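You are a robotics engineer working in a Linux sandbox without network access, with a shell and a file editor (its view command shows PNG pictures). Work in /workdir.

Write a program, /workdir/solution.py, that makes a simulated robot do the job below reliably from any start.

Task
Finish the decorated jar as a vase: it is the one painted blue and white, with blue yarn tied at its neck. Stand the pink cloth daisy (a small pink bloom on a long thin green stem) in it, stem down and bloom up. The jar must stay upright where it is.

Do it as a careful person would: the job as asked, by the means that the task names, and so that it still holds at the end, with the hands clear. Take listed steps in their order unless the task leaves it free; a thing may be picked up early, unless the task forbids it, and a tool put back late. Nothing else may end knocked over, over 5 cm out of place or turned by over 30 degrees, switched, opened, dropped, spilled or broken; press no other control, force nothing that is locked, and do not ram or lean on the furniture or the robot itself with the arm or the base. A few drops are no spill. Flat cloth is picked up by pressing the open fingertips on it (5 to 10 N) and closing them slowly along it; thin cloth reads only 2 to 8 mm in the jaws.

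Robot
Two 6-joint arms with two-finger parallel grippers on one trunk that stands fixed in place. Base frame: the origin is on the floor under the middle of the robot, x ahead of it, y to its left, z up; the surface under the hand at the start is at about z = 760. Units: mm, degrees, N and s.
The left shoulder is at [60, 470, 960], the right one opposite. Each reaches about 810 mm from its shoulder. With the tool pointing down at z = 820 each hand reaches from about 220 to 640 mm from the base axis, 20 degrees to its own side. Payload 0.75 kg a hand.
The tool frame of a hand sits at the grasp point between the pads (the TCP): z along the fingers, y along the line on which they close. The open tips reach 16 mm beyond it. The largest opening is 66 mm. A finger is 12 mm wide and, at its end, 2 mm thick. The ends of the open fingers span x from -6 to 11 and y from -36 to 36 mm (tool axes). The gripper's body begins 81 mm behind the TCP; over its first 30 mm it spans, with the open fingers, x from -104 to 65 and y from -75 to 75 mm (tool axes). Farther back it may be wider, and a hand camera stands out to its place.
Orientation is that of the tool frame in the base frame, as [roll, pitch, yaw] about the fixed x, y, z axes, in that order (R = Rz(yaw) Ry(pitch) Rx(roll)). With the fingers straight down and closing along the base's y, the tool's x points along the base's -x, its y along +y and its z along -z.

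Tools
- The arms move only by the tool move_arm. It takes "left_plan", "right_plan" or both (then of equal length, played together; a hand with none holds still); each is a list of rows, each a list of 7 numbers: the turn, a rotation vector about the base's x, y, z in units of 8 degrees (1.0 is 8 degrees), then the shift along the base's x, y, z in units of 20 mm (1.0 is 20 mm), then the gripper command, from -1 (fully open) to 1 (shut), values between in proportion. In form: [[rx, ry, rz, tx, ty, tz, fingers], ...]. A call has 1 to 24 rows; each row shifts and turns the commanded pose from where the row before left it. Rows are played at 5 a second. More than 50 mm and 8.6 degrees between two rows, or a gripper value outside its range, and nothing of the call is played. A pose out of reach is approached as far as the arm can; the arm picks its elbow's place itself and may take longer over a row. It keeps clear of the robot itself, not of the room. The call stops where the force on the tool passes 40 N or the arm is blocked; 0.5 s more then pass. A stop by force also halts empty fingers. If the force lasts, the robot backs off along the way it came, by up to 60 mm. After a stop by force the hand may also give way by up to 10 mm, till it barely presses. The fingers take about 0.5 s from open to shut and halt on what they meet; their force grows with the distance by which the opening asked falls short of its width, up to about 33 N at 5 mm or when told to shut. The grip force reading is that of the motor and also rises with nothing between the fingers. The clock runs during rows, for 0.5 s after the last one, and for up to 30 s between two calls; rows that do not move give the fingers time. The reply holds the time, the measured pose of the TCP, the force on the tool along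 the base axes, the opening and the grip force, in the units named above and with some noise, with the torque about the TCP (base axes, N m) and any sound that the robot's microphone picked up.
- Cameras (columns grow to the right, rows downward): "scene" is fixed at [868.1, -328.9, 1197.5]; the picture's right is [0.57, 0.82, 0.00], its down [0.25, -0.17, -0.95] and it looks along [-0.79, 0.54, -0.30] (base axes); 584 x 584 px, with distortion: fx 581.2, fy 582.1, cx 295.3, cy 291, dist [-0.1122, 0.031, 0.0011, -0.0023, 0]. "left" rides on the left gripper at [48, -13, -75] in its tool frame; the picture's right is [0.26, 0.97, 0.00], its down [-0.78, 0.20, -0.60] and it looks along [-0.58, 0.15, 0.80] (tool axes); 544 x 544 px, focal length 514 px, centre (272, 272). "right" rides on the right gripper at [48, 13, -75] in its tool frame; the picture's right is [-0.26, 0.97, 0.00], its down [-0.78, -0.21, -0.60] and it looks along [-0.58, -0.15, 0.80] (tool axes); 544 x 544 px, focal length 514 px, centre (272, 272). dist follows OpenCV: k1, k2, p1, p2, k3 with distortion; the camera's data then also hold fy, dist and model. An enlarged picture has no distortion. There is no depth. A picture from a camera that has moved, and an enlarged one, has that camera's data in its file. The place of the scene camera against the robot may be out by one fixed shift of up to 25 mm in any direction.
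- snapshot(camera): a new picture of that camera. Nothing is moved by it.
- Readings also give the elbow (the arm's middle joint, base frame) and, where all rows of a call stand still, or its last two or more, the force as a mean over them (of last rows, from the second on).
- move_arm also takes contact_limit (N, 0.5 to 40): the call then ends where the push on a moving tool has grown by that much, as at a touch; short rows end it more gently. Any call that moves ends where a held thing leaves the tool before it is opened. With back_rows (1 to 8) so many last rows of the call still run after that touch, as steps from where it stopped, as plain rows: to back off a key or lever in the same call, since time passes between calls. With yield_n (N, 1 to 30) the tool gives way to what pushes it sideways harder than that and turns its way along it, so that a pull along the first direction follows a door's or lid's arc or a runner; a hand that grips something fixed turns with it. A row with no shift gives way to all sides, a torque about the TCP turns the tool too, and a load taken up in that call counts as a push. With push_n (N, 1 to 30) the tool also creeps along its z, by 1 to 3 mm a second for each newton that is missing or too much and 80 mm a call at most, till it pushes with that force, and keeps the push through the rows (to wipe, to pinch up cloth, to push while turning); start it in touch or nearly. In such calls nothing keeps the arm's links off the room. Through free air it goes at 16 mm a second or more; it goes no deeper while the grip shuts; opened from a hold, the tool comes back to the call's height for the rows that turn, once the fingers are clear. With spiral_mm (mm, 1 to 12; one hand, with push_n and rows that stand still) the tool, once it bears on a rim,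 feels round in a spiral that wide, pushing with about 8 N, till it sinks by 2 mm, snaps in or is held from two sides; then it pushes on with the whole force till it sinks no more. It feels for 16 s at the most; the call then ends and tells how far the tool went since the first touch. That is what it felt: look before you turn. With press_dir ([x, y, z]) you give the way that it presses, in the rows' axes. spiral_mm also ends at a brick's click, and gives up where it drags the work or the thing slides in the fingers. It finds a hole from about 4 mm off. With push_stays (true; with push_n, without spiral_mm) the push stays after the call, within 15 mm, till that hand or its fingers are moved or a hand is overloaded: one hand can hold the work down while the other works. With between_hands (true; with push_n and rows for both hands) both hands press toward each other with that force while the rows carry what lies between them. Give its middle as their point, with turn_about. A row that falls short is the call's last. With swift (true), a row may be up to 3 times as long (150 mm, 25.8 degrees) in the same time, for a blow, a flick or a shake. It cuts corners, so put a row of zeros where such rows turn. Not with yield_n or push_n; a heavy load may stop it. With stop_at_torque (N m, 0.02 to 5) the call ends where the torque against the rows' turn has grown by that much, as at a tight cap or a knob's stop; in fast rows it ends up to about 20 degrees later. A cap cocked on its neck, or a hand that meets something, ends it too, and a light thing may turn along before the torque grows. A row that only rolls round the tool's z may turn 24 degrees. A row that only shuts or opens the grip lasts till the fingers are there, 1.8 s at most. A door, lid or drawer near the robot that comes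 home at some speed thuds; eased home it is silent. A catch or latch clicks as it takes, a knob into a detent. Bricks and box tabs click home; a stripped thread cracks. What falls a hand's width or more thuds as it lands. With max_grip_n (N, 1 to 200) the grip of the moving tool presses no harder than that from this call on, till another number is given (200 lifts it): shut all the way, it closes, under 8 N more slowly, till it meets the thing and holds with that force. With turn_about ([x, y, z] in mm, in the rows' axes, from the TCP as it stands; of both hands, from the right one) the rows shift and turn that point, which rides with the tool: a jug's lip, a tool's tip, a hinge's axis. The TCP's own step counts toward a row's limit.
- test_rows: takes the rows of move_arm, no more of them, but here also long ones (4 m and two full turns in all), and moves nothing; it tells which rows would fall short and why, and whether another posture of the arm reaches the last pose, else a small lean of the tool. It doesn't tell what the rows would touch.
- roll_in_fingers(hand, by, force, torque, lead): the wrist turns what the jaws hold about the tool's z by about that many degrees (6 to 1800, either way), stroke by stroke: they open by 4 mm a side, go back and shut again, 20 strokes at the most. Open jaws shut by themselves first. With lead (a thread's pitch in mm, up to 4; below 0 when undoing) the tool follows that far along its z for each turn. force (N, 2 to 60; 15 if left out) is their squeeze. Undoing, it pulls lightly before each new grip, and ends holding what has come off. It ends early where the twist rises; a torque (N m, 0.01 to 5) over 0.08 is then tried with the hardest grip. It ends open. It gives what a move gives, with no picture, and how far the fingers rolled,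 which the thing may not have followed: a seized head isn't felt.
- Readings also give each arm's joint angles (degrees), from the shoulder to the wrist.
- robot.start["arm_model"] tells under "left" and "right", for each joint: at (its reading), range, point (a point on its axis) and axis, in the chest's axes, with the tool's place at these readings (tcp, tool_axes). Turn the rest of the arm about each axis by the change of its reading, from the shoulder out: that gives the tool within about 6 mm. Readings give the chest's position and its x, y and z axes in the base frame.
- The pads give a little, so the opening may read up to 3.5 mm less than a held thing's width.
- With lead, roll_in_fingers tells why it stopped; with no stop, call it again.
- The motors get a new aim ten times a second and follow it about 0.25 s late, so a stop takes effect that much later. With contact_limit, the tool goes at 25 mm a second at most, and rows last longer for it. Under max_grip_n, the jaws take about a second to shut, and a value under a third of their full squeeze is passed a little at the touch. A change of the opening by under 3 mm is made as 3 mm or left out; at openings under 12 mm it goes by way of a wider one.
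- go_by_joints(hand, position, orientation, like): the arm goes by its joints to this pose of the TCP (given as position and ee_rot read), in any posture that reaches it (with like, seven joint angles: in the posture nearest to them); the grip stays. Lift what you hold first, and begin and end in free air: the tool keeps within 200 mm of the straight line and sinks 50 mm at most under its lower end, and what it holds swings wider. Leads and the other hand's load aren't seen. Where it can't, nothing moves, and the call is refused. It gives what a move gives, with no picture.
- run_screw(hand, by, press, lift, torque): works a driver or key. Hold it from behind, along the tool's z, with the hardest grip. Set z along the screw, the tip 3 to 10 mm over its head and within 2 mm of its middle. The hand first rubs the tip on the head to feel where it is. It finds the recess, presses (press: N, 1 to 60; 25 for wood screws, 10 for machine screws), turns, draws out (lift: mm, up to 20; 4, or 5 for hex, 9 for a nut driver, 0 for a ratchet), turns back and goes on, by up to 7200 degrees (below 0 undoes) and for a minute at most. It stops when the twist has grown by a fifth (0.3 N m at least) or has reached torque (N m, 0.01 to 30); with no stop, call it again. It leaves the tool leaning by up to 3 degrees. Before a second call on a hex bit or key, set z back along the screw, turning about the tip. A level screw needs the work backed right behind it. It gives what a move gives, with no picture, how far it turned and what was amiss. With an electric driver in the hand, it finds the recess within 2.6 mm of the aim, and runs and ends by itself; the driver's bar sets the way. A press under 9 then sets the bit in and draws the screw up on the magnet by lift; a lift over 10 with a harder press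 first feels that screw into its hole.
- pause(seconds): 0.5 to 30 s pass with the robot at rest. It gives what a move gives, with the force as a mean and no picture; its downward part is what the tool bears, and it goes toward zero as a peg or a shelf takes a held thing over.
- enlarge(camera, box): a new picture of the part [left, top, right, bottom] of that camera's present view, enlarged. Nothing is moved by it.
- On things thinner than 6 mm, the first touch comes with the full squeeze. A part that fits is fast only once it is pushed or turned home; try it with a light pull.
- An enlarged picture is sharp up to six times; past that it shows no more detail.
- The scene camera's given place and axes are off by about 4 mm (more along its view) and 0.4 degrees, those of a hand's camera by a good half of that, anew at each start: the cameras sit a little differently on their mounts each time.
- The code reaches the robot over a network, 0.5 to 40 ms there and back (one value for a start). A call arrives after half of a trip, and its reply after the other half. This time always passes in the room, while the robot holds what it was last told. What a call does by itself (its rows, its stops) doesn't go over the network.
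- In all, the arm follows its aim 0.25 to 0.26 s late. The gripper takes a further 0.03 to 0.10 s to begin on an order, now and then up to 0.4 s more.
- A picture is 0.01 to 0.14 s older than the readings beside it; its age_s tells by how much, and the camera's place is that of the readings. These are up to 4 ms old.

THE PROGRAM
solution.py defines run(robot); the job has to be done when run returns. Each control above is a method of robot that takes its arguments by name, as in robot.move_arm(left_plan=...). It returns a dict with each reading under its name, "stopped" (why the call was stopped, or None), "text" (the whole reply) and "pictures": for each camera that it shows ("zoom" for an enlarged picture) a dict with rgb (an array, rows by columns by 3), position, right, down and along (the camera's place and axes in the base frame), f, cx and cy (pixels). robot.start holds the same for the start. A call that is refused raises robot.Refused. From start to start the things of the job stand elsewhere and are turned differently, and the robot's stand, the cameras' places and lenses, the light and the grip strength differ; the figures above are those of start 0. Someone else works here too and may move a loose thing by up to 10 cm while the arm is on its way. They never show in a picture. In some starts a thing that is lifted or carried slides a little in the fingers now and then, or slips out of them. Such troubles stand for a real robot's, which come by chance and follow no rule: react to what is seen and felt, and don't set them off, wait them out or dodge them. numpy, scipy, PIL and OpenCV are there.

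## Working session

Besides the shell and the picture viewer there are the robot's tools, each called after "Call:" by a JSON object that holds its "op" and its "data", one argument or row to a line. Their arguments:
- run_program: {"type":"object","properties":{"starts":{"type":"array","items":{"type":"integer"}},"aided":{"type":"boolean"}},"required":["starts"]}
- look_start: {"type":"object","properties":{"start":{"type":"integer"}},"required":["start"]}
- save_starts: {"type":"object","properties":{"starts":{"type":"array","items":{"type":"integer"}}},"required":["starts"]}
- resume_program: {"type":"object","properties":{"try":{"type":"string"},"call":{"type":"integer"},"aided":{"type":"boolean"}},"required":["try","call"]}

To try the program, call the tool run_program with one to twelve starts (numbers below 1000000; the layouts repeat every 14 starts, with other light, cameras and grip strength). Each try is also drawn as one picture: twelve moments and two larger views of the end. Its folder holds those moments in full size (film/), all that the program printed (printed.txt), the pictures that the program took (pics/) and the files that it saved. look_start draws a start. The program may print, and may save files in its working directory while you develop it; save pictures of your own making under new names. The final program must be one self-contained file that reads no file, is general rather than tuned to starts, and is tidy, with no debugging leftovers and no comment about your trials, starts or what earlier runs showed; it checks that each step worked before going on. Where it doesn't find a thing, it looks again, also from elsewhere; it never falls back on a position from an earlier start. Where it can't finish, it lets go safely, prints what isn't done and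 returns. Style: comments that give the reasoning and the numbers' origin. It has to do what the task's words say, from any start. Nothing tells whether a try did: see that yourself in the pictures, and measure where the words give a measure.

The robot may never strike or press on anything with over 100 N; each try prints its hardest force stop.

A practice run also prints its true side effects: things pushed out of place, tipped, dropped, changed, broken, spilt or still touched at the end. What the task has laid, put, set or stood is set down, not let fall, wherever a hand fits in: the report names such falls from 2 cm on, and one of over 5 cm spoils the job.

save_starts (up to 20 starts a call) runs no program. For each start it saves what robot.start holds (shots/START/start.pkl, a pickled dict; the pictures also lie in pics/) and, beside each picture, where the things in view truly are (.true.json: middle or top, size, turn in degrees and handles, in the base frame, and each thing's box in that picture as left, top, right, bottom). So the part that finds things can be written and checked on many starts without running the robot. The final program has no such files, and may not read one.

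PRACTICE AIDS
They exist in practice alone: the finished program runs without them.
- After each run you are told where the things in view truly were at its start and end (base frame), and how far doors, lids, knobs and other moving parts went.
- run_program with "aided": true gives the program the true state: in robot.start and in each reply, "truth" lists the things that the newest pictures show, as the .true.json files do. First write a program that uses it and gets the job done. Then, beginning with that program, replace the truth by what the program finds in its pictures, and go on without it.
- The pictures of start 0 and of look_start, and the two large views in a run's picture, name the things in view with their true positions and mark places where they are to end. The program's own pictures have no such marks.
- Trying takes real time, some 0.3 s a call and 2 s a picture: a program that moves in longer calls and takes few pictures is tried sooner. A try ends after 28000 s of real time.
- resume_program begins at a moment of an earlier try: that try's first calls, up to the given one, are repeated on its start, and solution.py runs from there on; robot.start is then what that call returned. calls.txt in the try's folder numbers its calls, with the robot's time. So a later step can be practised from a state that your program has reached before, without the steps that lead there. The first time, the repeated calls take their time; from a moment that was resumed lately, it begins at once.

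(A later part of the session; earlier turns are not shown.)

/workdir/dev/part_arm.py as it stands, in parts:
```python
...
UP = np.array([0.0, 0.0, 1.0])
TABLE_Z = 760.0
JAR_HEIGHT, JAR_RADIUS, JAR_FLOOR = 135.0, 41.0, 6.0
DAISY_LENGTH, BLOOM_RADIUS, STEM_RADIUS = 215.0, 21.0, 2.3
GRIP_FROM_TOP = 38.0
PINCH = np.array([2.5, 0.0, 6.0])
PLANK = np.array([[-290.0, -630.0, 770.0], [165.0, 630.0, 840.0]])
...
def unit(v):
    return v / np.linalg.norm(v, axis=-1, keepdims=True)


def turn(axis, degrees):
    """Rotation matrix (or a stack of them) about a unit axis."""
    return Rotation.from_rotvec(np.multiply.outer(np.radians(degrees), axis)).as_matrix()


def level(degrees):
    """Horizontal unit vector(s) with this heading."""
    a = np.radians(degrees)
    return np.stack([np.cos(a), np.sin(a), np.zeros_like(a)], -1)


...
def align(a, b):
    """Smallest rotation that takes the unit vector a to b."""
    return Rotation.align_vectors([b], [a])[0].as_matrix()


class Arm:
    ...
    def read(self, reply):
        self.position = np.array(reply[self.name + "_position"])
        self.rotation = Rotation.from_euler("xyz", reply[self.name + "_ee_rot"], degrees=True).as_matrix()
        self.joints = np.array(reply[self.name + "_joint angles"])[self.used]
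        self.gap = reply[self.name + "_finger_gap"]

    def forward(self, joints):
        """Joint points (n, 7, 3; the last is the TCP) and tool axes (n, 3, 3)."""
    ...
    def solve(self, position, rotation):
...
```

```bash
cd /workdir; cat > dev/part_plan.py <<'EOF'

    def play(self, positions, rotations, **options):
        turns = Rotation.from_matrix(rotations[1:] @ rotations[:-1].transpose(0, 2, 1)).as_rotvec(degrees=True)
        rows = np.c_[turns / 8, np.diff(positions, axis=0) / 20, np.full(len(turns), self.grip)]
        for part in np.array_split(rows, -(-len(rows) // 24)):
            reply = self.robot.move_arm(**{self.name + "_plan": part.tolist()}, **options)
            self.read(reply)
            if reply["stopped"]:
                print('STOPPED', reply['stopped'])
                return False
        return True

    def follow(self, path):
        chain, rotations = self.forward(path)
        return self.play(chain[:, 6], rotations)

    def straight(self, position, rotation, step=20.0, **options):
        swing = Rotation.from_matrix(rotation @ self.rotation.T).as_rotvec()
        count = int(max(np.linalg.norm(position - self.position) / step, np.degrees(np.linalg.norm(swing)) / 4)) + 1
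        share = np.r_[np.linspace(0, 1, count + 1), 1][:, None]
        return self.play(self.position + share * (position - self.position),
                         Rotation.from_rotvec(share * swing).as_matrix() @ self.rotation, **options)

    def settle(self, position, rotation, within=1.5, **options):
        for _ in range(4):
            if not self.straight(position, rotation, **options):
                return False
            if np.linalg.norm(position - self.position) < within:
                break
        return True

    def fingers(self, grip):
        self.grip = grip
        return self.play(np.zeros((5, 3)), np.tile(np.eye(3), (5, 1, 1)))


class Rod:
    """The daisy's axis: the stem's tip and the unit vector from there to the bloom."""

    def __init__(self, tip, axis):
        self.tip, self.axis = np.asarray(tip, float), unit(np.asarray(axis, float))

    def at(self, from_top):
        return self.tip + np.multiply.outer(DAISY_LENGTH - np.asarray(from_top), self.axis)

    def placed(self, position, rotation):
        return Rod(position + rotation @ self.tip, rotation @ self.axis)

    def held_by(self, position, rotation):
        return Rod((self.tip - position) @ rotation, self.axis @ rotation)


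def room(centres, radii, jar, other=None):
    """Least gap (mm) between these balls and the table, the plank, the jar and the other arm."""
    gaps = [centres[..., 2] - TABLE_Z,
            np.linalg.norm(centres - np.clip(centres, *PLANK), axis=-1)]
    if jar is not None:
        gaps.append(np.hypot(np.maximum(np.linalg.norm(centres[..., :2] - jar[:2], axis=-1) - JAR_RADIUS, 0),
                             np.maximum(centres[..., 2] - TABLE_Z - JAR_HEIGHT, 0)))
    if other is not None:
        gaps.append((np.linalg.norm(centres[..., None, :] - other[0].reshape(-1, 3), axis=-1)
                     - np.tile(other[1], len(other[0]))).min(-1) - 20)
    return (np.min(gaps, 0) - radii).min(-1)


def sight(eye, targets, balls):
    """Least gap between the lines from the eye to the targets and an arm's balls."""
    centres, radii = balls[0].reshape(-1, 3) - eye, np.tile(balls[1], len(balls[0]))
    lines = np.atleast_2d(targets) - eye
    share = np.clip(centres @ lines.T / (lines ** 2).sum(1), 0, 1)
    return (np.linalg.norm(centres[:, None] - share[..., None] * lines, axis=-1) - radii[:, None]).min()


def route(arm, start, goal, jar, other=None, hold=None):
    best = None
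    for lift in (0, 8, 16, 28, 42):
        def path_of(count):
            share = (1 - np.cos(np.linspace(0, np.pi, count + 1)))[:, None] / 2
            path = start + share * (goal - start)
            path[:, 1] -= lift * np.sin(np.pi * share[:, 0])
            return path
        chain, rotations = arm.forward(path_of(20))
        stride = max(np.linalg.norm(np.diff(chain[:, 6], axis=0), axis=1).max() / 40,
                     Rotation.from_matrix(rotations[1:] @ rotations[:-1].transpose(0, 2, 1)).magnitude().max() / 0.12)
        path = path_of(int(20 * stride) + 2)
        centres, radii = arm.balls(path)
        if hold is not None:
            chain, rotations = arm.forward(path)
            daisy = chain[:, None, 6] + hold.at(np.linspace(0, DAISY_LENGTH, 8)) @ rotations.transpose(0, 2, 1)
            centres, radii = np.concatenate([centres, daisy], 1), np.r_[radii, BLOOM_RADIUS, np.full(7, 5.0)]
        gaps = room(centres, radii, jar, other)
        if gaps.min() >= min(45, gaps[0] - 4, gaps[-1] - 4):
            return path
    return None


def grasp_pose(daisy, side, tilt):
    heading = unit(daisy.axis * [1, 1, 0])
    across = np.cross(UP, heading)
    z = turn(across, tilt) @ -UP
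    y = -side * across
    rotation = np.column_stack([np.cross(y, z), y, z])
    return daisy.at(GRIP_FROM_TOP) - rotation @ PINCH, rotation


def upright_poses(arm, hold, jar, eye):
    """Yields (cost, rotation, joints over the mouth, joints at the bottom)."""
    upright = align(hold.axis, UP)
    for heading in range(0, 360, 10):
        rotation = turn(UP, heading) @ upright
        bottom = jar + JAR_FLOOR * UP - rotation @ hold.tip
        away = unit(rotation[:, 2] * [1, 1, 0])
        stations = [bottom + (JAR_HEIGHT + 60) * UP, bottom + 70 * UP, bottom, bottom - 70 * away]
        joints = []
        for station in stations:
            joints.append(arm.solve(station, rotation))
            if joints[-1] is None:
                break
        else:
            joints = np.array(joints)
            if np.abs(np.diff(joints, axis=0)).max() > 60 or room(*arm.balls(joints), jar).min() < 10:
                continue
            margin = min(arm.margin(q) for q in joints)
            seen = sight(eye, jar + np.outer([JAR_HEIGHT, JAR_HEIGHT + 60, JAR_HEIGHT + 120], UP), arm.balls(joints[:1]))
            yield 3 * max(25 - margin, 0) + max(15 - seen, 0), rotation, joints[0], joints[2]


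def plan_job(arms, daisy, jar, eye):
    options = []
    for arm, side, tilt in itertools.product(arms, (-1, 1), (0, 12, 24)):
        position, rotation = grasp_pose(daisy, side, tilt)
        low, high = arm.solve(position, rotation), arm.solve(position + 70 * UP, rotation)
        if low is None or high is None:
            continue
        gap = room(*arm.balls([low, high]), jar).min()
        if gap < 5:
            continue
        hold = daisy.held_by(position, rotation)
        for cost, upright, top, bottom in upright_poses(arm, hold, jar, eye):
            cost += 4 * max(25 - gap, 0) + tilt + 25 * (side > 0) + 0.1 * np.abs(top - high).max()
            cost += 2 * max(15 - min(arm.margin(low), arm.margin(high)), 0)
            options.append((cost, arm, side, tilt, high, top, bottom, upright, hold))
    for option in sorted(options, key=lambda o: o[0]):
        cost, arm, side, tilt, high, top, bottom, upright, hold = option
        path = route(arm, high, top, jar, hold=hold)
        if path is not None:
            return option, path
    return None


def looking_pose(mount, eye, target):
    """Tool pose that puts the hand's camera at the eye, looking at the target, its picture level."""
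    along = unit(target - eye)
    right = unit(np.cross(UP, along))
    rotation = np.column_stack([right, np.cross(along, right), along]) @ mount[1].T
    return eye - rotation @ mount[0], rotation


def plan_watch(arm, mount, target, points, jar, busy, seen_from, other_now, keep_out):
    options = []
    for heading, distance, slope in itertools.product(range(0, 360, 15), (400, 520, 680, 850, 1050), (18, 30)):
        eye = target + distance * (np.cos(np.radians(slope)) * level(heading) + np.sin(np.radians(slope)) * UP)
        q = arm.solve(*looking_pose(mount, eye, target))
        if q is None:
            continue
        balls = arm.balls(q)
        if room(*balls, jar, keep_out).min() < 40:
            continue
        cost = distance / 10 + (30 - slope) + 3 * max(15 - sight(eye, points, busy), 0)
        for other_eye in seen_from:
            cost += 60 * (unit((other_eye - target)[:2]) @ level(heading)[:2]) ** 4
            cost += 2 * max(15 - sight(other_eye, points, balls), 0)
        options.append((cost + 0.05 * np.abs(q - arm.joints).max(), q))
    for cost, q in sorted(options, key=lambda o: o[0]):
        path = route(arm, arm.joints, q, jar, other_now)
        if path is not None:
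            return cost, path
    return None
EOF
cat > dev/part_collect.py <<'EOF'

import pickle
class Log:
    def __init__(s, robot): s.r=robot; s.start=robot.start; s.Refused=robot.Refused; s.log=[('start',{},robot.start,'start')]; s.tag=''
    def __getattr__(s, name):
        def f(**kw):
            out=getattr(s.r,name)(**kw); s.log.append((name,kw,out,s.tag)); return out
        return f
def truth(reply,name):
    for t in reply['truth']:
        if t['name']==name: return t
def lying(t):
    h=level(float(t['yaw'])); c=np.array(t['centre'])
    tip=c-h*106.5; tip[2]=TABLE_Z+STEM_RADIUS
    return Rod(tip,h+UP*0.088)
def mount_of(robot,arm):
    p=robot.start['pictures'][arm.name]
    R=Rotation.from_matrix(np.array([p['right'],p['down'],p['along']]).T).as_matrix()
    return (p['position']-arm.position)@arm.rotation, arm.rotation.T@R
def pix(p,P):
    q=(P-p['position'])@np.array([p['right'],p['down'],p['along']]).T
    x=q[:,:2]/q[:,2:]
    if 'dist' in p:
        r2=(x**2).sum(1,keepdims=True); x=x*(1+p['dist'][0]*r2+p['dist'][1]*r2**2)
    return x*p['f']+[p['cx'],p['cy']]
def zoom(robot,cam,p,P,pad=45):
    uv=pix(p,P); m=pad*p['f']/np.linalg.norm(P.mean(0)-p['position'])
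    n=p['rgb'].shape[0]
    c=(uv.min(0)+uv.max(0))/2; h=min(max((uv.max(0)-uv.min(0)).max()/2+m,n/12),n/2)
    c=np.clip(c,h,n-h)
    return robot.enlarge(camera=cam,box=[int(v) for v in (*(c-h),*(c+h))])
def run(robot):
    robot=Log(robot)
    try: job(robot)
    finally: pickle.dump(robot.log,open('log.pkl','wb'))
def job(robot):
    np.set_printoptions(precision=1,suppress=True)
    arms=[Arm(robot,n) for n in ('left','right')]
    mounts={a.name:mount_of(robot,a) for a in arms}
    scene=robot.start['pictures']['scene']; eye=scene['position']
    daisy=lying(truth(robot.start,'cloth daisy')); jar=np.r_[truth(robot.start,'leaf-patterned jar')['centre'][:2],TABLE_Z]
    def look(tag,P,cams):
        robot.tag=tag
        r=zoom(robot,'scene',scene,P)
        for a in cams:
            p=robot.snapshot(camera=a.name)['pictures'][a.name]
            if a is not arm: zoom(robot,a.name,p,P)
        return r
    (cost,arm,side,tilt,high,top,bottom,upright,hold),carry=plan_job(arms,daisy,jar,eye)
    print('plan',cost,arm.name,side,tilt,high,top,bottom)
    free=[a for a in arms if a is not arm][0]
    jarP=jar+np.outer([0,140],UP)
    look('first',daisy.at([0,215]),[]); look('firstjar',jarP,[])
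    pts=jar+np.outer([JAR_HEIGHT,JAR_HEIGHT+60,JAR_HEIGHT+120],UP)
    w=plan_watch(free,mounts[free.name],jar+170*UP,pts,jar,arm.balls(top),[eye],arm.balls(arm.joints),arm.balls(np.vstack([carry[::3],top,bottom])))
    print('watch',w[0],w[1][-1],free.forward(w[1][-1])[0][0,6])
    free.follow(w[1])
    p,R=grasp_pose(daisy,side,tilt)
    q=arm.solve(p+130*UP,R)
    if q is None: q=high
    arm.follow(route(arm,arm.joints,q,jar,free.balls(free.joints)))
    r=look('high',daisy.at([0,215]),arms)
    t=truth(r,'cloth daisy')
    if t: daisy=lying(t)
    p,R=grasp_pose(daisy,side,tilt)
    arm.grip=-0.4
    arm.settle(p+55*UP,R)
    r=look('hover',daisy.at([0,215]),arms); print('hover',arm.position,p+55*UP,truth(r,'cloth daisy'))
    arm.settle(p+12*UP,R,step=10); look('near',daisy.at([0,215]),[arm])
    arm.settle(p,R,step=6); look('down',daisy.at([0,60]),[arm]); print('down',arm.position,p)
    arm.fingers(1.0); r=look('shut',daisy.at([0,60]),[arm]); print('gap',arm.gap,truth(r,'cloth daisy'))
    arm.straight(p+70*UP,R,step=12); r=look('lifted',daisy.at([0,215])+70*UP,arms); print('gap',arm.gap,truth(r,'cloth daisy'))
    t=truth(robot.snapshot(camera='scene'),'leaf-patterned jar'); jar=np.r_[t['centre'][:2],TABLE_Z]
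    c,upright,top,bottom=min(upright_poses(arm,hold,jar,eye),key=lambda o:o[0]+0.1*np.abs(o[2]-arm.joints).max())
    arm.follow(route(arm,arm.joints,top,jar,free.balls(free.joints),hold))
    P=jar+np.outer([0,JAR_HEIGHT+30+215],UP)
    tipat=lambda z: jar+z*UP-upright@hold.tip
    arm.settle(tipat(JAR_HEIGHT+30),upright)
    r=look('over',P,arms); t=truth(r,'cloth daisy'); print('gap',arm.gap,t,'expected',hold.placed(arm.position,arm.rotation).at(107.5))
    off=(np.array(t['centre'])-hold.placed(arm.position,arm.rotation).at(107.5))
    print('off',off)
    off=off*[1.6,1.6,1]
    arm.settle(tipat(JAR_HEIGHT+15)-off,upright); r=look('over2',P,[free]); print(truth(r,'cloth daisy'))
    P=jar+np.outer([0,300],UP)
    arm.settle(tipat(70)-off,upright,step=10); r=look('half',P,[free]); print(truth(r,'cloth daisy'))
    P=jar+np.outer([0,230],UP)
    arm.settle(tipat(JAR_FLOOR+3)-off,upright,step=10); r=look('bottom',P,[free]); print('gap',arm.gap,truth(r,'cloth daisy'))
    arm.fingers(-1.0); r=look('open',P,[free]); print(truth(r,'cloth daisy'))
    arm.straight(arm.position-70*unit(upright[:,2]*[1,1,0]),upright,step=10)
    arm.straight(arm.position+80*UP,upright)
    r=look('end',P,arms); print(truth(r,'cloth daisy'))
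EOF
cat dev/part_arm.py dev/part_plan.py dev/part_collect.py > solution.py
cat > dev/t4.py <<'EOF'
import sys,pickle,types,json,time; sys.path.insert(0,'.')
from solution import *
np.set_printoptions(precision=0,suppress=True)
for s in range(20):
    d=pickle.load(open(f'shots/{s}/start.pkl','rb')); d['truth']=json.load(open(f'shots/{s}/pics/000_scene.true.json'))['things']
    rb=types.SimpleNamespace(start=d); t0=time.time()
    arms=[Arm(rb,n) for n in ('left','right')]; mounts={a.name:mount_of(rb,a) for a in arms}; eye=d['pictures']['scene']['position']
    daisy=lying(truth(d,'cloth daisy')); jar=np.r_[truth(d,'leaf-patterned jar')['centre'][:2],TABLE_Z]
    o=plan_job(arms,daisy,jar,eye)
    if o is None: print(s,None); continue
    (cost,arm,side,tilt,high,top,bottom,upright,hold),carry=o
    free=[a for a in arms if a is not arm][0]
    pts=jar+np.outer([JAR_HEIGHT,JAR_HEIGHT+60,JAR_HEIGHT+120],UP)
    w=plan_watch(free,mounts[free.name],jar+170*UP,pts,jar,arm.balls(top),[eye],arm.balls(arm.joints),arm.balls(np.vstack([carry[::3],top,bottom])))
    print(s,round(cost),arm.name,side,tilt,high,top,bottom,len(carry),'watch',w and (round(w[0]),w[1][-1],free.forward(w[1][-1])[0][0,6]),round(time.time()-t0,1))
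EOF
python3 dev/t4.py
```

```text
0 45 left 1 0 [ 36.  33.  81.  -0.  66. -53.] [44. 25. 75. 93. 46. 81.] [ 44.  41.  87. 117.  54.  44.] 47 watch (43, array([ 59., -33., 119.,  -6.,  71.,  -0.]), array([ 213., -255., 1081.])) 0.2
1 49 left -1 0 [ 42.  28.  90.  -0.  62. -51.] [ 42.  42.  44.  74.  29. -74.] [  42.   53.   63.  123.   34. -130.] 24 watch (43, array([ 50., -17., 107.,  -8.,  68.,   7.]), array([ 301., -224., 1081.])) 0.1
2 9 right -1 0 [-71.  -1. 135.   0.  46.  91.] [-67.   8. 100. -87.  82. 107.] [-67.  28. 112. -92.  82. 140.] 22 watch (158, array([ 94.,   8.,  56.,  -2.,  81., -11.]), array([  35.,  -12., 1221.])) 0.3
3 9 left -1 0 [ 49.  23.  99.  -0.  58. -88.] [  26.   22.   80.   94.   44. -101.] [  26.   38.   92.  120.   53. -139.] 27 watch (42, array([ 64.,  11.,  75., -13.,  75.,  21.]), array([ 310.,  -57., 1081.])) 0.2
4 11 left -1 0 [34. 33. 82.  0. 65. -1.] [ 41.  23.  77.  92.  48. -99.] [  41.   39.   90.  115.   56. -135.] 28 watch (42, array([ 79., -20., 109., -18.,  75.,  37.]), array([ 175., -180., 1081.])) 0.2
5 30 left -1 0 [ 53.  23.  99.  -0.  58. -97.] [ 40.  33.  62.  87.  40. -91.] [  40.   46.   76.  117.   46. -131.] 28 watch (44, array([ 74.,  -5.,  95., -20.,  78.,  47.]), array([ 226., -129., 1081.])) 0.2
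6 71 left -1 0 [ 33.  45.  60.   0.  75. 108.] [ 60.  27.  71. -97.  20.  99.] [  60.   42.   84. -144.   37.  152.] 33 watch (42, array([ 83.,   6.,  82., -23.,  89.,  68.]), array([ 187.,  -85., 1081.])) 0.3
7 None
8 None
9 70 left -1 0 [ 57.  44.  62.  -0.  74. -15.] [  39.   24.   76.   94.   41. -100.] [  39.   40.   89.  122.   50. -139.] 26 watch (42, array([ 70., -15., 105., -16.,  72.,  28.]), array([ 224., -165., 1081.])) 0.2
10 33 left -1 0 [ 44.  23.  99.  -0.  58. -49.] [ 43.  34.  60.  86.  37. -89.] [  43.   47.   75.  120.   44. -132.] 24 watch (48, array([  5.,  11.,  75.,  23.,  92., -99.]), array([ 472., -355., 1081.])) 0.1
11 45 left -1 0 [ 46.  40.  68.  -0.  71. -60.] [ 60.  37.  54. -82.  30.  83.] [  60.   49.   70. -125.   37.  134.] 33 watch (42, array([ 70.,  -9.,  99., -19.,  77.,  42.]), array([ 241., -158., 1082.])) 0.1
12 32 left -1 0 [  56.   21.  102.   -0.   57. -112.] [ 44.  33.  60.  86.  36. -89.] [  44.   47.   75.  121.   43. -133.] 29 watch (48, array([ 77., -11., 101., -21.,  79.,  49.]), array([ 205., -156., 1081.])) 0.1
13 34 right -1 0 [ 58.  58.  35.  -0.  87. -88.] [  -7.    8.  100.   86.   86. -107.] [  -7.   29.  112.   89.   84. -140.] 25 watch (66, array([ 94.,  38.,  41., -32.,  85.,  47.]), array([ 123., -112., 1057.])) 0.2
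14 45 left 1 0 [ 36.  33.  81.  -0.  66. -53.] [44. 25. 75. 93. 46. 81.] [ 44.  41.  88. 117.  54.  44.] 47 watch (43, array([ 89.,  -8.,  98., -23.,  84.,  60.]), array([ 142., -134., 1081.])) 0.2
15 49 left -1 0 [ 42.  29.  89.  -0.  62. -51.] [ 42.  42.  44.  74.  29. -74.] [  42.   53.   63.  123.   34. -130.] 24 watch (42, array([ 65.,  -7.,  97., -18.,  75.,  37.]), array([ 274., -158., 1081.])) 0.1
16 9 right -1 0 [-71.  -1. 135.   0.  46.  91.] [-67.   8. 100. -87.  82. 107.] [-67.  28. 112. -92.  82. 140.] 22 watch (155, array([ 94.,   8.,  55.,  -2.,  82., -11.]), array([  35.,  -13., 1221.])) 0.2
17 9 left -1 0 [ 49.  23.  99.  -0.  58. -88.] [  26.   22.   80.   94.   44. -101.] [  26.   38.   92.  120.   53. -139.] 27 watch (44, array([52.,  5., 84., -3., 69., -8.]), array([ 353., -113., 1081.])) 0.1
18 11 left -1 0 [34. 33. 81. -0. 65. -1.] [ 41.  23.  77.  92.  48. -99.] [  41.   39.   90.  115.   56. -136.] 28 watch (42, array([ 88.,  -5.,  95., -22.,  83.,  59.]), array([ 148., -115., 1081.])) 0.1
19 30 left -1 0 [ 53.  23.  99.  -0.  58. -97.] [ 40.  33.  61.  87.  40. -90.] [  40.   46.   76.  117.   46. -131.] 28 watch (44, array([ 74.,  -5.,  95., -20.,  79.,  47.]), array([ 226., -129., 1081.])) 0.1
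```

```bash
cd /workdir; cat > dev/t5.py <<'EOF'
import sys,pickle,types,json,time; sys.path.insert(0,'.')
from solution import *
np.set_printoptions(precision=0,suppress=True)
for s in [7,0]:
    d=pickle.load(open(f'shots/{s}/start.pkl','rb')); d['truth']=json.load(open(f'shots/{s}/pics/000_scene.true.json'))['things']
    rb=types.SimpleNamespace(start=d); t0=time.time()
    arms=[Arm(rb,n) for n in ('left','right')]; eye=d['pictures']['scene']['position']
    daisy=lying(truth(d,'cloth daisy')); jar=np.r_[truth(d,'leaf-patterned jar')['centre'][:2],TABLE_Z]
    arm=arms[0]
    for side in (-1,1):
        p,R=grasp_pose(daisy,side,0); hi=arm.solve(p+70*UP,R); print(s,side,arm.solve(p,R),hi)
        hold=daisy.held_by(p,R); print(hold.tip,hold.axis*100)
        for c,u,top,bot in upright_poses(arm,hold,jar,eye): print('   ',round(c),top,bot, hi is not None and route(arm,hi,top,jar,hold=hold) is not None)
EOF
python3 dev/t5.py
```

```text
7 -1 [ 43.  38.  88.   0.  54. 141.] [ 43.  31.  85.   0.  64. 141.]
[179.   0.  22.] [-100.    0.   -9.]
    37 [ 45.  40.  49.  82.  46. -83.] [  45.   51.   66.  109.   48. -122.] False
    25 [ 48.  34.  59.  86.  32. -88.] [  48.   47.   74.  124.   40. -135.] False
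    64 [ 51.  30.  66.  92.  19. -93.] [  51.   45.   80.  145.   34. -152.] False
    50 [ 63.  31.  64. -89.  23.  91.] [  63.   45.   78. -137.   36.  145.] False
    28 [ 67.  36.  56. -84.  37.  86.] [  67.   48.   72. -118.   43.  130.] False
    43 [ 70.  43.  43. -80.  50.  81.] [  70.   53.   62. -104.   52.  118.] False
7 1 [ 43.  39.  86.  -0.  55. -39.] [ 43.  32.  84.  -0.  64. -39.]
[-174.    0.   22.] [100.  -0.  -9.]
    39 [45. 40. 50. 83. 46. 95.] [ 45.  52.  66. 109.  49.  57.] False
    26 [48. 34. 60. 87. 32. 90.] [ 48.  48.  74. 125.  41.  44.] False
    64 [51. 30. 67. 95. 19. 83.] [ 51.  45.  80. 146.  34.  28.] False
    50 [ 63.  31.  65. -92.  23. -86.] [  63.   46.   78. -138.   36.  -34.] False
    30 [ 67.  36.  57. -86.  37. -92.] [  67.   49.   72. -119.   43.  -49.] False
    45 [ 70.  43.  44. -81.  50. -98.] [  70.   54.   62. -105.   52.  -61.] False
0 -1 [ 36.  40.  85.   0.  56. 127.] [ 36.  33.  82.   0.  65. 127.]
[179.   0.  22.] [-100.   -0.   -9.]
    46 [ 75.  45.  40. -83.  76.  83.] [ 75.  54.  60. -91.  75. 114.] False
    37 [ 39.  40.  49.  84.  71. -87.] [  39.   51.   66.   95.   70. -117.] False
    19 [ 41.  31.  64.  87.  59. -93.] [  41.   45.   78.  104.   61. -126.] False
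    5 [ 44.  25.  74.  92.  46. -98.] [  44.   41.   87.  116.   53. -135.] False
    20 [  47.   20.   81.   99.   33. -104.] [  47.   37.   94.  132.   47. -146.] False
    59 [  51.   17.   86.  112.   20. -116.] [  51.   35.   98.  151.   42. -160.] False
    42 [  65.   19.   84. -105.   26.  109.] [  65.   36.   97. -143.   44.  153.] True
    4 [ 69.  22.  79. -95.  39. 101.] [  69.   39.   91. -125.   49.  141.] False
    10 [ 72.  27.  70. -90.  52.  96.] [  72.   42.   84. -110.   57.  131.] False
    26 [ 74.  35.  58. -86.  64.  91.] [ 74.  48.  73. -99.  65. 122.] False
0 1 [ 36.  40.  84.  -0.  56. -53.] [ 36.  33.  81.  -0.  66. -53.]
[-174.   -0.   22.] [100.   0.  -9.]
    38 [39. 40. 50. 85. 71. 92.] [39. 52. 66. 95. 71. 62.] True
    20 [41. 31. 65. 88. 59. 86.] [ 41.  46.  78. 104.  62.  54.] True
    7 [44. 25. 75. 93. 46. 81.] [ 44.  41.  87. 117.  54.  44.] True
    20 [ 47.  21.  82. 100.  33.  74.] [ 47.  38.  94. 133.  47.  33.] True
    58 [ 51.  18.  87. 115.  21.  62.] [ 51.  36.  99. 152.  43.  20.] False
    42 [  65.   19.   85. -107.   26.  -69.] [  65.   37.   97. -143.   44.  -26.] True
    3 [ 69.  22.  79. -97.  39. -77.] [  69.   39.   92. -125.   50.  -38.] False
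    12 [ 72.  28.  71. -90.  52. -83.] [  72.   43.   84. -111.   57.  -49.] False
    27 [ 74.  35.  59. -86.  64. -88.] [  74.   48.   73. -100.   65.  -57.] False
    48 [ 75.  45.  41. -84.  76. -96.] [ 75.  55.  60. -92.  75. -66.] False
```

```bash
cd /workdir; python3 - <<'EOF'
s=open('dev/part_plan.py').read()
a=s.index('def route('); b=s.index('def grasp_pose')
s=s[:a]+'''DETOURS = sorted(itertools.product((0, -12, 12, -25, 25), (0, -8, -18, -32), (0, -14, 14), (0, -0.25, 0.25)),
                 key=lambda d: np.linalg.norm(np.multiply(d, (1, 0.8, 0.8, 40))))


def route(arm, start, goal, jar, other=None, hold=None):
    for *bulge, lead in DETOURS:
        def path_of(count):
            share = (1 - np.cos(np.linspace(0, np.pi, count + 1)))[:, None] / 2
            return start + share * (goal - start) + np.sin(np.pi * share) * np.r_[bulge, lead * (goal - start)[3:]]
        path = path_of(30)
        chain, rotations = arm.forward(path)
        centres, radii = arm.balls(path)
        if hold is not None:
            daisy = chain[:, None, 6] + hold.at(np.linspace(0, DAISY_LENGTH, 8)) @ rotations.transpose(0, 2, 1)
            centres, radii = np.concatenate([centres, daisy], 1), np.r_[radii, BLOOM_RADIUS, np.full(7, 5.0)]
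        gaps = room(centres, radii, jar, other)
        travel = np.r_[0, np.cumsum(np.linalg.norm(np.diff(centres, axis=0), axis=2).max(1))]
        wanted = np.minimum(45, np.minimum(gaps[0] + travel / 8, gaps[-1] + (travel[-1] - travel) / 8) - 6)
        if (gaps >= wanted).all() and path[:, 2].min() > 25 and path[:, 1].min() > -70:
            stride = max(np.linalg.norm(np.diff(chain[:, 6], axis=0), axis=1).max() / 40,
                         Rotation.from_matrix(rotations[1:] @ rotations[:-1].transpose(0, 2, 1)).magnitude().max() / 0.12)
            return path_of(int(30 * stride) + 2)
    return None


'''+s[b:]
s=s.replace('''def grasp_pose(daisy, side, tilt):''','''def grasp_pose(daisy, side, tilt):
    tilt, roll = tilt''').replace('''    rotation = np.column_stack([np.cross(y, z), y, z])
''','''    rotation = turn(daisy.axis, roll) @ np.column_stack([np.cross(y, z), y, z])
''').replace("(-1, 1), (0, 12, 24))","(-1, 1), itertools.product((0, 10, 20, -10, -20), (0, 10, -10)))").replace("+ tilt + 25","+ abs(tilt[0]) + 2 * abs(tilt[1]) + 40")
open('dev/part_plan.py','w').write(s)
EOF
cat dev/part_arm.py dev/part_plan.py dev/part_collect.py > solution.py; python3 dev/t4.py | cut -c1-150
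```

```text
0 13 left -1 (0, 0) [ 36.  33.  82.   0.  65. 127.] [ 69.  22.  79. -95.  39. 101.] [  69.   39.   91. -125.   49.  141.] 43 watch (43, array([ 59., -
1 49 left -1 (0, 0) [ 42.  28.  90.  -0.  62. -51.] [ 42.  42.  44.  74.  29. -74.] [  42.   53.   63.  123.   34. -130.] 24 watch (43, array([ 50., -
2 9 right -1 (0, 0) [-71.  -1. 135.   0.  46.  91.] [-67.   8. 100. -87.  82. 107.] [-67.  28. 112. -92.  82. 140.] 23 watch (158, array([ 94.,   8., 
3 9 left -1 (0, 0) [ 49.  23.  99.  -0.  58. -88.] [  26.   22.   80.   94.   44. -101.] [  26.   38.   92.  120.   53. -139.] 34 watch (44, array([52
4 11 left -1 (0, 0) [34. 33. 82.  0. 65. -1.] [ 41.  23.  77.  92.  48. -99.] [  41.   39.   90.  115.   56. -135.] 28 watch (42, array([ 79., -20., 1
5 30 left -1 (0, 0) [ 53.  23.  99.  -0.  58. -97.] [ 40.  33.  62.  87.  40. -91.] [  40.   46.   76.  117.   46. -131.] 27 watch (44, array([ 74.,  
6 30 left -1 (0, 0) [ 33.  45.  60.   0.  75. 108.] [ 64.  31.  65. -89.  34.  92.] [  64.   45.   79. -125.   43.  137.] 40 watch (42, array([ 79., -
7 37 left -1 (0, 0) [ 43.  31.  85.   0.  64. 141.] [ 67.  36.  56. -84.  37.  86.] [  67.   48.   72. -118.   43.  130.] 36 watch (49, array([   2., 
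8 74 left -1 (0, -10) [37. 57. 38.  7. 78. 42.] [ 62.  32.  62. -87.  42.  91.] [  62.   46.   77. -116.   48.  130.] 33 watch (57, array([ 93.,  15.,
9 32 left -1 (0, 10) [ 60.  42.  66. -10.  71.  -7.] [  39.   24.   76.   94.   41. -100.] [  39.   40.   89.  122.   50. -139.] 26 watch (42, array([
10 33 left -1 (0, 0) [ 44.  23.  99.  -0.  58. -49.] [ 43.  34.  60.  86.  37. -89.] [  43.   47.   75.  120.   44. -132.] 24 watch (48, array([  5., 
11 45 left -1 (0, 0) [ 46.  40.  68.  -0.  71. -60.] [ 60.  37.  54. -82.  30.  83.] [  60.   49.   70. -125.   37.  134.] 34 watch (42, array([ 70., 
12 32 left -1 (0, 0) [  56.   21.  102.   -0.   57. -112.] [ 44.  33.  60.  86.  36. -89.] [  44.   47.   75.  121.   43. -133.] 29 watch (48, array([
13 34 right -1 (0, 0) [ 58.  58.  35.  -0.  87. -88.] [  -7.    8.  100.   86.   86. -107.] [  -7.   29.  112.   89.   84. -140.] 25 watch (66, array(
14 14 left -1 (0, 0) [ 36.  33.  82.   0.  65. 127.] [ 69.  22.  79. -96.  39. 101.] [  69.   39.   92. -125.   49.  141.] 43 watch (43, array([ 89., 
15 49 left -1 (0, 0) [ 42.  29.  89.  -0.  62. -51.] [ 42.  42.  44.  74.  29. -74.] [  42.   53.   63.  123.   34. -130.] 24 watch (42, array([ 65., 
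16 9 right -1 (0, 0) [-71.  -1. 135.   0.  46.  91.] [-67.   8. 100. -87.  82. 107.] [-67.  28. 112. -92.  82. 140.] 23 watch (155, array([ 94.,   8.,
17 9 left -1 (0, 0) [ 49.  23.  99.  -0.  58. -88.] [  26.   22.   80.   94.   44. -101.] [  26.   38.   92.  120.   53. -139.] 34 watch None 7.4
18 11 left -1 (0, 0) [34. 33. 81. -0. 65. -1.] [ 41.  23.  77.  92.  48. -99.] [  41.   39.   90.  115.   56. -136.] 28 watch (42, array([ 88.,  -5., 
19 30 left -1 (0, 0) [ 53.  23.  99.  -0.  58. -97.] [ 40.  33.  61.  87.  40. -90.] [  40.   46.   76.  117.   46. -131.] 27 watch (44, array([ 74., 
```

Call:
{"op": "run_program", "data": {
  "starts": [0,2,9],
  "aided": true
}}

```text
start 0: the program ran to its end; ended at 53 s after 75 calls; force stops 0; side effects: none; picture: runs/003_start0/film.png
truly, at the start (base frame, mm): cloth daisy middle [455.0, 115.0, 781.0], turned 91.0 degrees; leaf-patterned jar middle [405.0, -64.0, 827.0], turned -32.0 degrees; banding wheel head middle [630.0, 320.0, 814.0], turned to -0.0 degrees (shut 0.0, open 360.0); square glass jar middle [565.0, 495.0, 822.0], turned -90.0 degrees; banding wheel middle [630.0, 320.0, 781.0], turned -90.0 degrees
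truly, at the end (base frame, mm): cloth daisy middle [500.0, 52.0, 779.0], turned 94.0 degrees; leaf-patterned jar middle [405.0, -64.0, 827.0], turned -32.0 degrees
truly, parts that move: banding wheel head turns from 0 (shut) to 360 (open) degrees: -0 at the start, -0 to -0 on the way, -0 at the end
plan 13.239127610739619 left -1 (0, 0) [ 35.7  32.8  82.1   0.   65.1 126.6] [ 68.8  22.2  78.6 -95.4  38.8 101. ] [  68.8   38.7   91.5 -124.7   49.4  140.8]
watch 43.32559750433729 [ 58.6 -33.  119.1  -5.6  71.3  -0.5] [ 212.9 -255.3 1081.2]
hover [454.2 188.5 840.4] [453.7 187.3 838.8] {'name': 'cloth daisy', 'centre': [500.0, 52.0, 779.0], 'size': [215.0, 42.0, 43.0], 'yaw': 94.0, 'tilt': 22, 'foot_top_z': [751.0, 807.0]}
down [453.7 186.5 783.7] [453.7 187.3 783.8]
gap 0.0 {'name': 'cloth daisy', 'centre': [500.0, 52.0, 779.0], 'size': [215.0, 42.0, 43.0], 'yaw': 94.0, 'tilt': 22, 'foot_top_z': [751.0, 807.0]}
gap 0.0 {'name': 'cloth daisy', 'centre': [500.0, 52.0, 779.0], 'size': [215.0, 42.0, 43.0], 'yaw': 94.0, 'tilt': 22, 'foot_top_z': [751.0, 807.0]}
gap 0.0 {'name': 'cloth daisy', 'centre': [500.0, 52.0, 779.0], 'size': [215.0, 42.0, 43.0], 'yaw': 94.0, 'tilt': 22, 'foot_top_z': [751.0, 807.0]} expected [ 404.5  -64.5 1033.3]
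off [  95.5  116.5 -254.3]
{'name': 'cloth daisy', 'centre': [500.0, 52.0, 779.0], 'size': [215.0, 42.0, 43.0], 'yaw': 94.0, 'tilt': 22, 'foot_top_z': [751.0, 807.0]}
{'name': 'cloth daisy', 'centre': [500.0, 52.0, 779.0], 'size': [215.0, 42.0, 43.0], 'yaw': 94.0, 'tilt': 22, 'foot_top_z': [751.0, 807.0]}
gap 0.0 {'name': 'cloth daisy', 'centre': [500.0, 52.0, 779.0], 'size': [215.0, 42.0, 43.0], 'yaw': 94.0, 'tilt': 22, 'foot_top_z': [751.0, 807.0]}
{'name': 'cloth daisy', 'centre': [500.0, 52.0, 779.0], 'size': [215.0, 42.0, 43.0], 'yaw': 94.0, 'tilt': 22, 'foot_top_z': [751.0, 807.0]}
{'name': 'cloth daisy', 'centre': [500.0, 52.0, 779.0], 'size': [215.0, 42.0, 43.0], 'yaw': 94.0, 'tilt': 22, 'foot_top_z': [751.0, 807.0]}

start 2: the program ran to its end; ended at 45 s after 60 calls; force stops 0; side effects: none; picture: runs/003_start2/film.png
truly, at the start (base frame, mm): cloth daisy middle [216.0, -702.0, 781.0], turned -162.0 degrees; leaf-patterned jar middle [34.0, -927.0, 827.0], turned 44.0 degrees
truly, at the end (base frame, mm): cloth daisy middle [27.0, -923.0, 872.0], turned 88.0 degrees; leaf-patterned jar middle [34.0, -927.0, 827.0], turned 44.0 degrees; length of yarn middle [27.0, -1088.0, 767.0]; banding wheel head middle [420.0, -1030.0, 814.0], turned to -0.0 degrees (shut 0.0, open 360.0); banding wheel middle [420.0, -1030.0, 781.0], turned -180.0 degrees
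truly, parts that move: banding wheel head turns from 0 (shut) to 360 (open) degrees: -0 at the start, -0 to -0 on the way, -0 at the end
plan 8.727231630261363 right -1 (0, 0) [-71.1  -1.3 135.2   0.1  46.1  90.8] [-66.9   7.8  99.8 -87.2  81.9 107.1] [-66.9  28.4 112.2 -92.1  81.7 140.4]
watch 157.83010919755813 [ 93.9   7.7  55.6  -2.2  81.4 -11.4] [  35.2  -12.3 1221.3]
hover [ 147.  -725.4  838.8] [ 147.2 -724.3  838.8] {'name': 'cloth daisy', 'centre': [216.0, -702.0, 781.0], 'size': [215.0, 42.0, 43.0], 'yaw': -162.0, 'tilt': 0, 'foot_top_z': [759.0, 802.0]}
down [ 146.7 -724.3  784.5] [ 147.2 -724.3  783.8]
gap 1.5 {'name': 'cloth daisy', 'centre': [219.0, -711.0, 773.0], 'size': [215.0, 42.0, 43.0], 'yaw': -170.0, 'tilt': 86, 'foot_top_z': [742.0, 803.0]}
gap 1.5 {'name': 'cloth daisy', 'centre': [216.0, -704.0, 831.0], 'size': [215.0, 42.0, 43.0], 'yaw': -170.0, 'tilt': 92, 'foot_top_z': [798.0, 863.0]}
gap 1.5 {'name': 'cloth daisy', 'centre': [41.0, -933.0, 1043.0], 'size': [215.0, 42.0, 43.0], 'yaw': 111.0, 'tilt': 82, 'foot_top_z': [933.0, 1153.0]} expected [  33.7 -926.9 1032.4]
off [ 7.3 -6.1 10.6]
{'name': 'cloth daisy', 'centre': [30.0, -924.0, 1018.0], 'size': [215.0, 42.0, 43.0], 'yaw': 107.0, 'tilt': 82, 'foot_top_z': [908.0, 1128.0]}
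{'name': 'cloth daisy', 'centre': [30.0, -927.0, 940.0], 'size': [215.0, 42.0, 43.0], 'yaw': 107.0, 'tilt': 81, 'foot_top_z': [830.0, 1050.0]}
gap 1.3 {'name': 'cloth daisy', 'centre': [29.0, -927.0, 879.0], 'size': [215.0, 42.0, 43.0], 'yaw': 102.0, 'tilt': 82, 'foot_top_z': [769.0, 990.0]}
{'name': 'cloth daisy', 'centre': [27.0, -923.0, 872.0], 'size': [215.0, 42.0, 43.0], 'yaw': 88.0, 'tilt': 65, 'foot_top_z': [765.0, 979.0]}
{'name': 'cloth daisy', 'centre': [27.0, -923.0, 872.0], 'size': [215.0, 42.0, 43.0], 'yaw': 88.0, 'tilt': 65, 'foot_top_z': [765.0, 979.0]}

start 9: the program ran to its end; ended at 46 s after 66 calls; force stops 0; side effects: daisy is still touched; picture: runs/003_start9/film.png
truly, at the start (base frame, mm): cloth daisy middle [333.0, 88.0, 781.0], turned -72.0 degrees; leaf-patterned jar middle [460.0, -29.0, 827.0], turned -79.0 degrees; length of yarn middle [328.0, 66.0, 764.0]
truly, at the end (base frame, mm): cloth daisy middle [471.0, 5.0, 911.0], turned 161.0 degrees; leaf-patterned jar middle [456.0, -28.0, 827.0], turned -75.0 degrees; length of yarn middle [325.0, 66.0, 763.0]; banding wheel head middle [630.0, 320.0, 814.0], turned to -0.0 degrees (shut 0.0, open 360.0); banding wheel middle [630.0, 320.0, 781.0], turned -90.0 degrees
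truly, parts that move: banding wheel head turns from 0 (shut) to 360 (open) degrees: -0 at the start, -0 to -0 on the way, -0 at the end
plan 32.485281629022 left -1 (0, 10) [ 60.5  42.1  65.8 -10.4  70.5  -7.3] [ 39.2  23.6  76.4  93.9  40.7 -99.6] [  39.2   39.7   89.4  122.    50.1 -138.7]
watch 42.09792736206032 [ 70.2 -14.5 104.7 -15.6  72.3  27.8] [ 224.3 -165.1 1080.8]
hover [354.3  19.  838.4] [354.4  18.9 838.7] {'name': 'cloth daisy', 'centre': [333.0, 88.0, 781.0], 'size': [215.0, 42.0, 43.0], 'yaw': -72.0, 'tilt': 0, 'foot_top_z': [759.0, 802.0]}
down [354.4  19.5 781.3] [354.4  18.9 783.7]
gap 0.0 {'name': 'cloth daisy', 'centre': [338.0, 92.0, 789.0], 'size': [215.0, 42.0, 43.0], 'yaw': -76.0, 'tilt': 85, 'foot_top_z': [756.0, 823.0]}
gap 0.0 {'name': 'cloth daisy', 'centre': [336.0, 94.0, 844.0], 'size': [215.0, 42.0, 43.0], 'yaw': -77.0, 'tilt': 86, 'foot_top_z': [815.0, 874.0]}
gap 0.0 {'name': 'cloth daisy', 'centre': [473.0, -1.0, 1035.0], 'size': [215.0, 42.0, 43.0], 'yaw': 178.0, 'tilt': 85, 'foot_top_z': [925.0, 1144.0]} expected [ 459.5  -28.3 1031.8]
off [13.5 27.3  3.2]
{'name': 'cloth daisy', 'centre': [452.0, -45.0, 1017.0], 'size': [215.0, 42.0, 43.0], 'yaw': 176.0, 'tilt': 85, 'foot_top_z': [908.0, 1126.0]}
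{'name': 'cloth daisy', 'centre': [453.0, -44.0, 936.0], 'size': [215.0, 42.0, 43.0], 'yaw': -177.0, 'tilt': 85, 'foot_top_z': [827.0, 1045.0]}
gap 0.0 {'name': 'cloth daisy', 'centre': [453.0, -44.0, 875.0], 'size': [215.0, 42.0, 43.0], 'yaw': -174.0, 'tilt': 85, 'foot_top_z': [766.0, 984.0]}
{'name': 'cloth daisy', 'centre': [466.0, -31.0, 872.0], 'size': [215.0, 42.0, 43.0], 'yaw': 72.0, 'tilt': 93, 'foot_top_z': [762.0, 982.0]}
{'name': 'cloth daisy', 'centre': [471.0, 5.0, 911.0], 'size': [215.0, 42.0, 43.0], 'yaw': 161.0, 'tilt': 87, 'foot_top_z': [801.0, 1020.0]}
```

```bash
cd /workdir; ls runs/003_start9; cat > dev/mont.py <<'EOF'
import sys,pickle,cv2,numpy as np
def mont(ims,cols=5,size=390,out='tmp/a.png'):
    t=[]
    for label,im in ims:
        im=cv2.resize(np.ascontiguousarray(im[:,:,::-1]),(size,size),interpolation=cv2.INTER_AREA)
        cv2.putText(im,label,(4,16),0,0.5,(0,0,0),3); cv2.putText(im,label,(4,16),0,0.5,(0,255,255),1); t.append(im)
    while len(t)%cols: t.append(np.zeros_like(t[0]))
    cv2.imwrite(out,np.vstack([np.hstack(t[i:i+cols]) for i in range(0,len(t),cols)]))
def pics(run):
    log=pickle.load(open(f'runs/{run}/log.pkl','rb')); out=[]
    for i,(name,kw,r,tag) in enumerate(log):
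        for c,p in r.get('pictures',{}).items(): out.append((i,tag,kw.get('camera',c),c=='zoom',p))
    return out
if __name__=='__main__':
    tags=sys.argv[2].split(',')
    mont([(f'{i} {t} {c}{" z" if z else ""}',p['rgb']) for i,t,c,z,p in pics(sys.argv[1]) if t in tags or tags==['all']],cols=int(sys.argv[3]) if len(sys.argv)>3 else 5,size=int(sys.argv[4]) if len(sys.argv)>4 else 390)
EOF
python3 dev/mont.py 003_start9 hover,near,down,shut,over,bottom,open,end
```

```text
calls.txt
film
film.png
log.pkl
pics
printed.txt
solution.py
```

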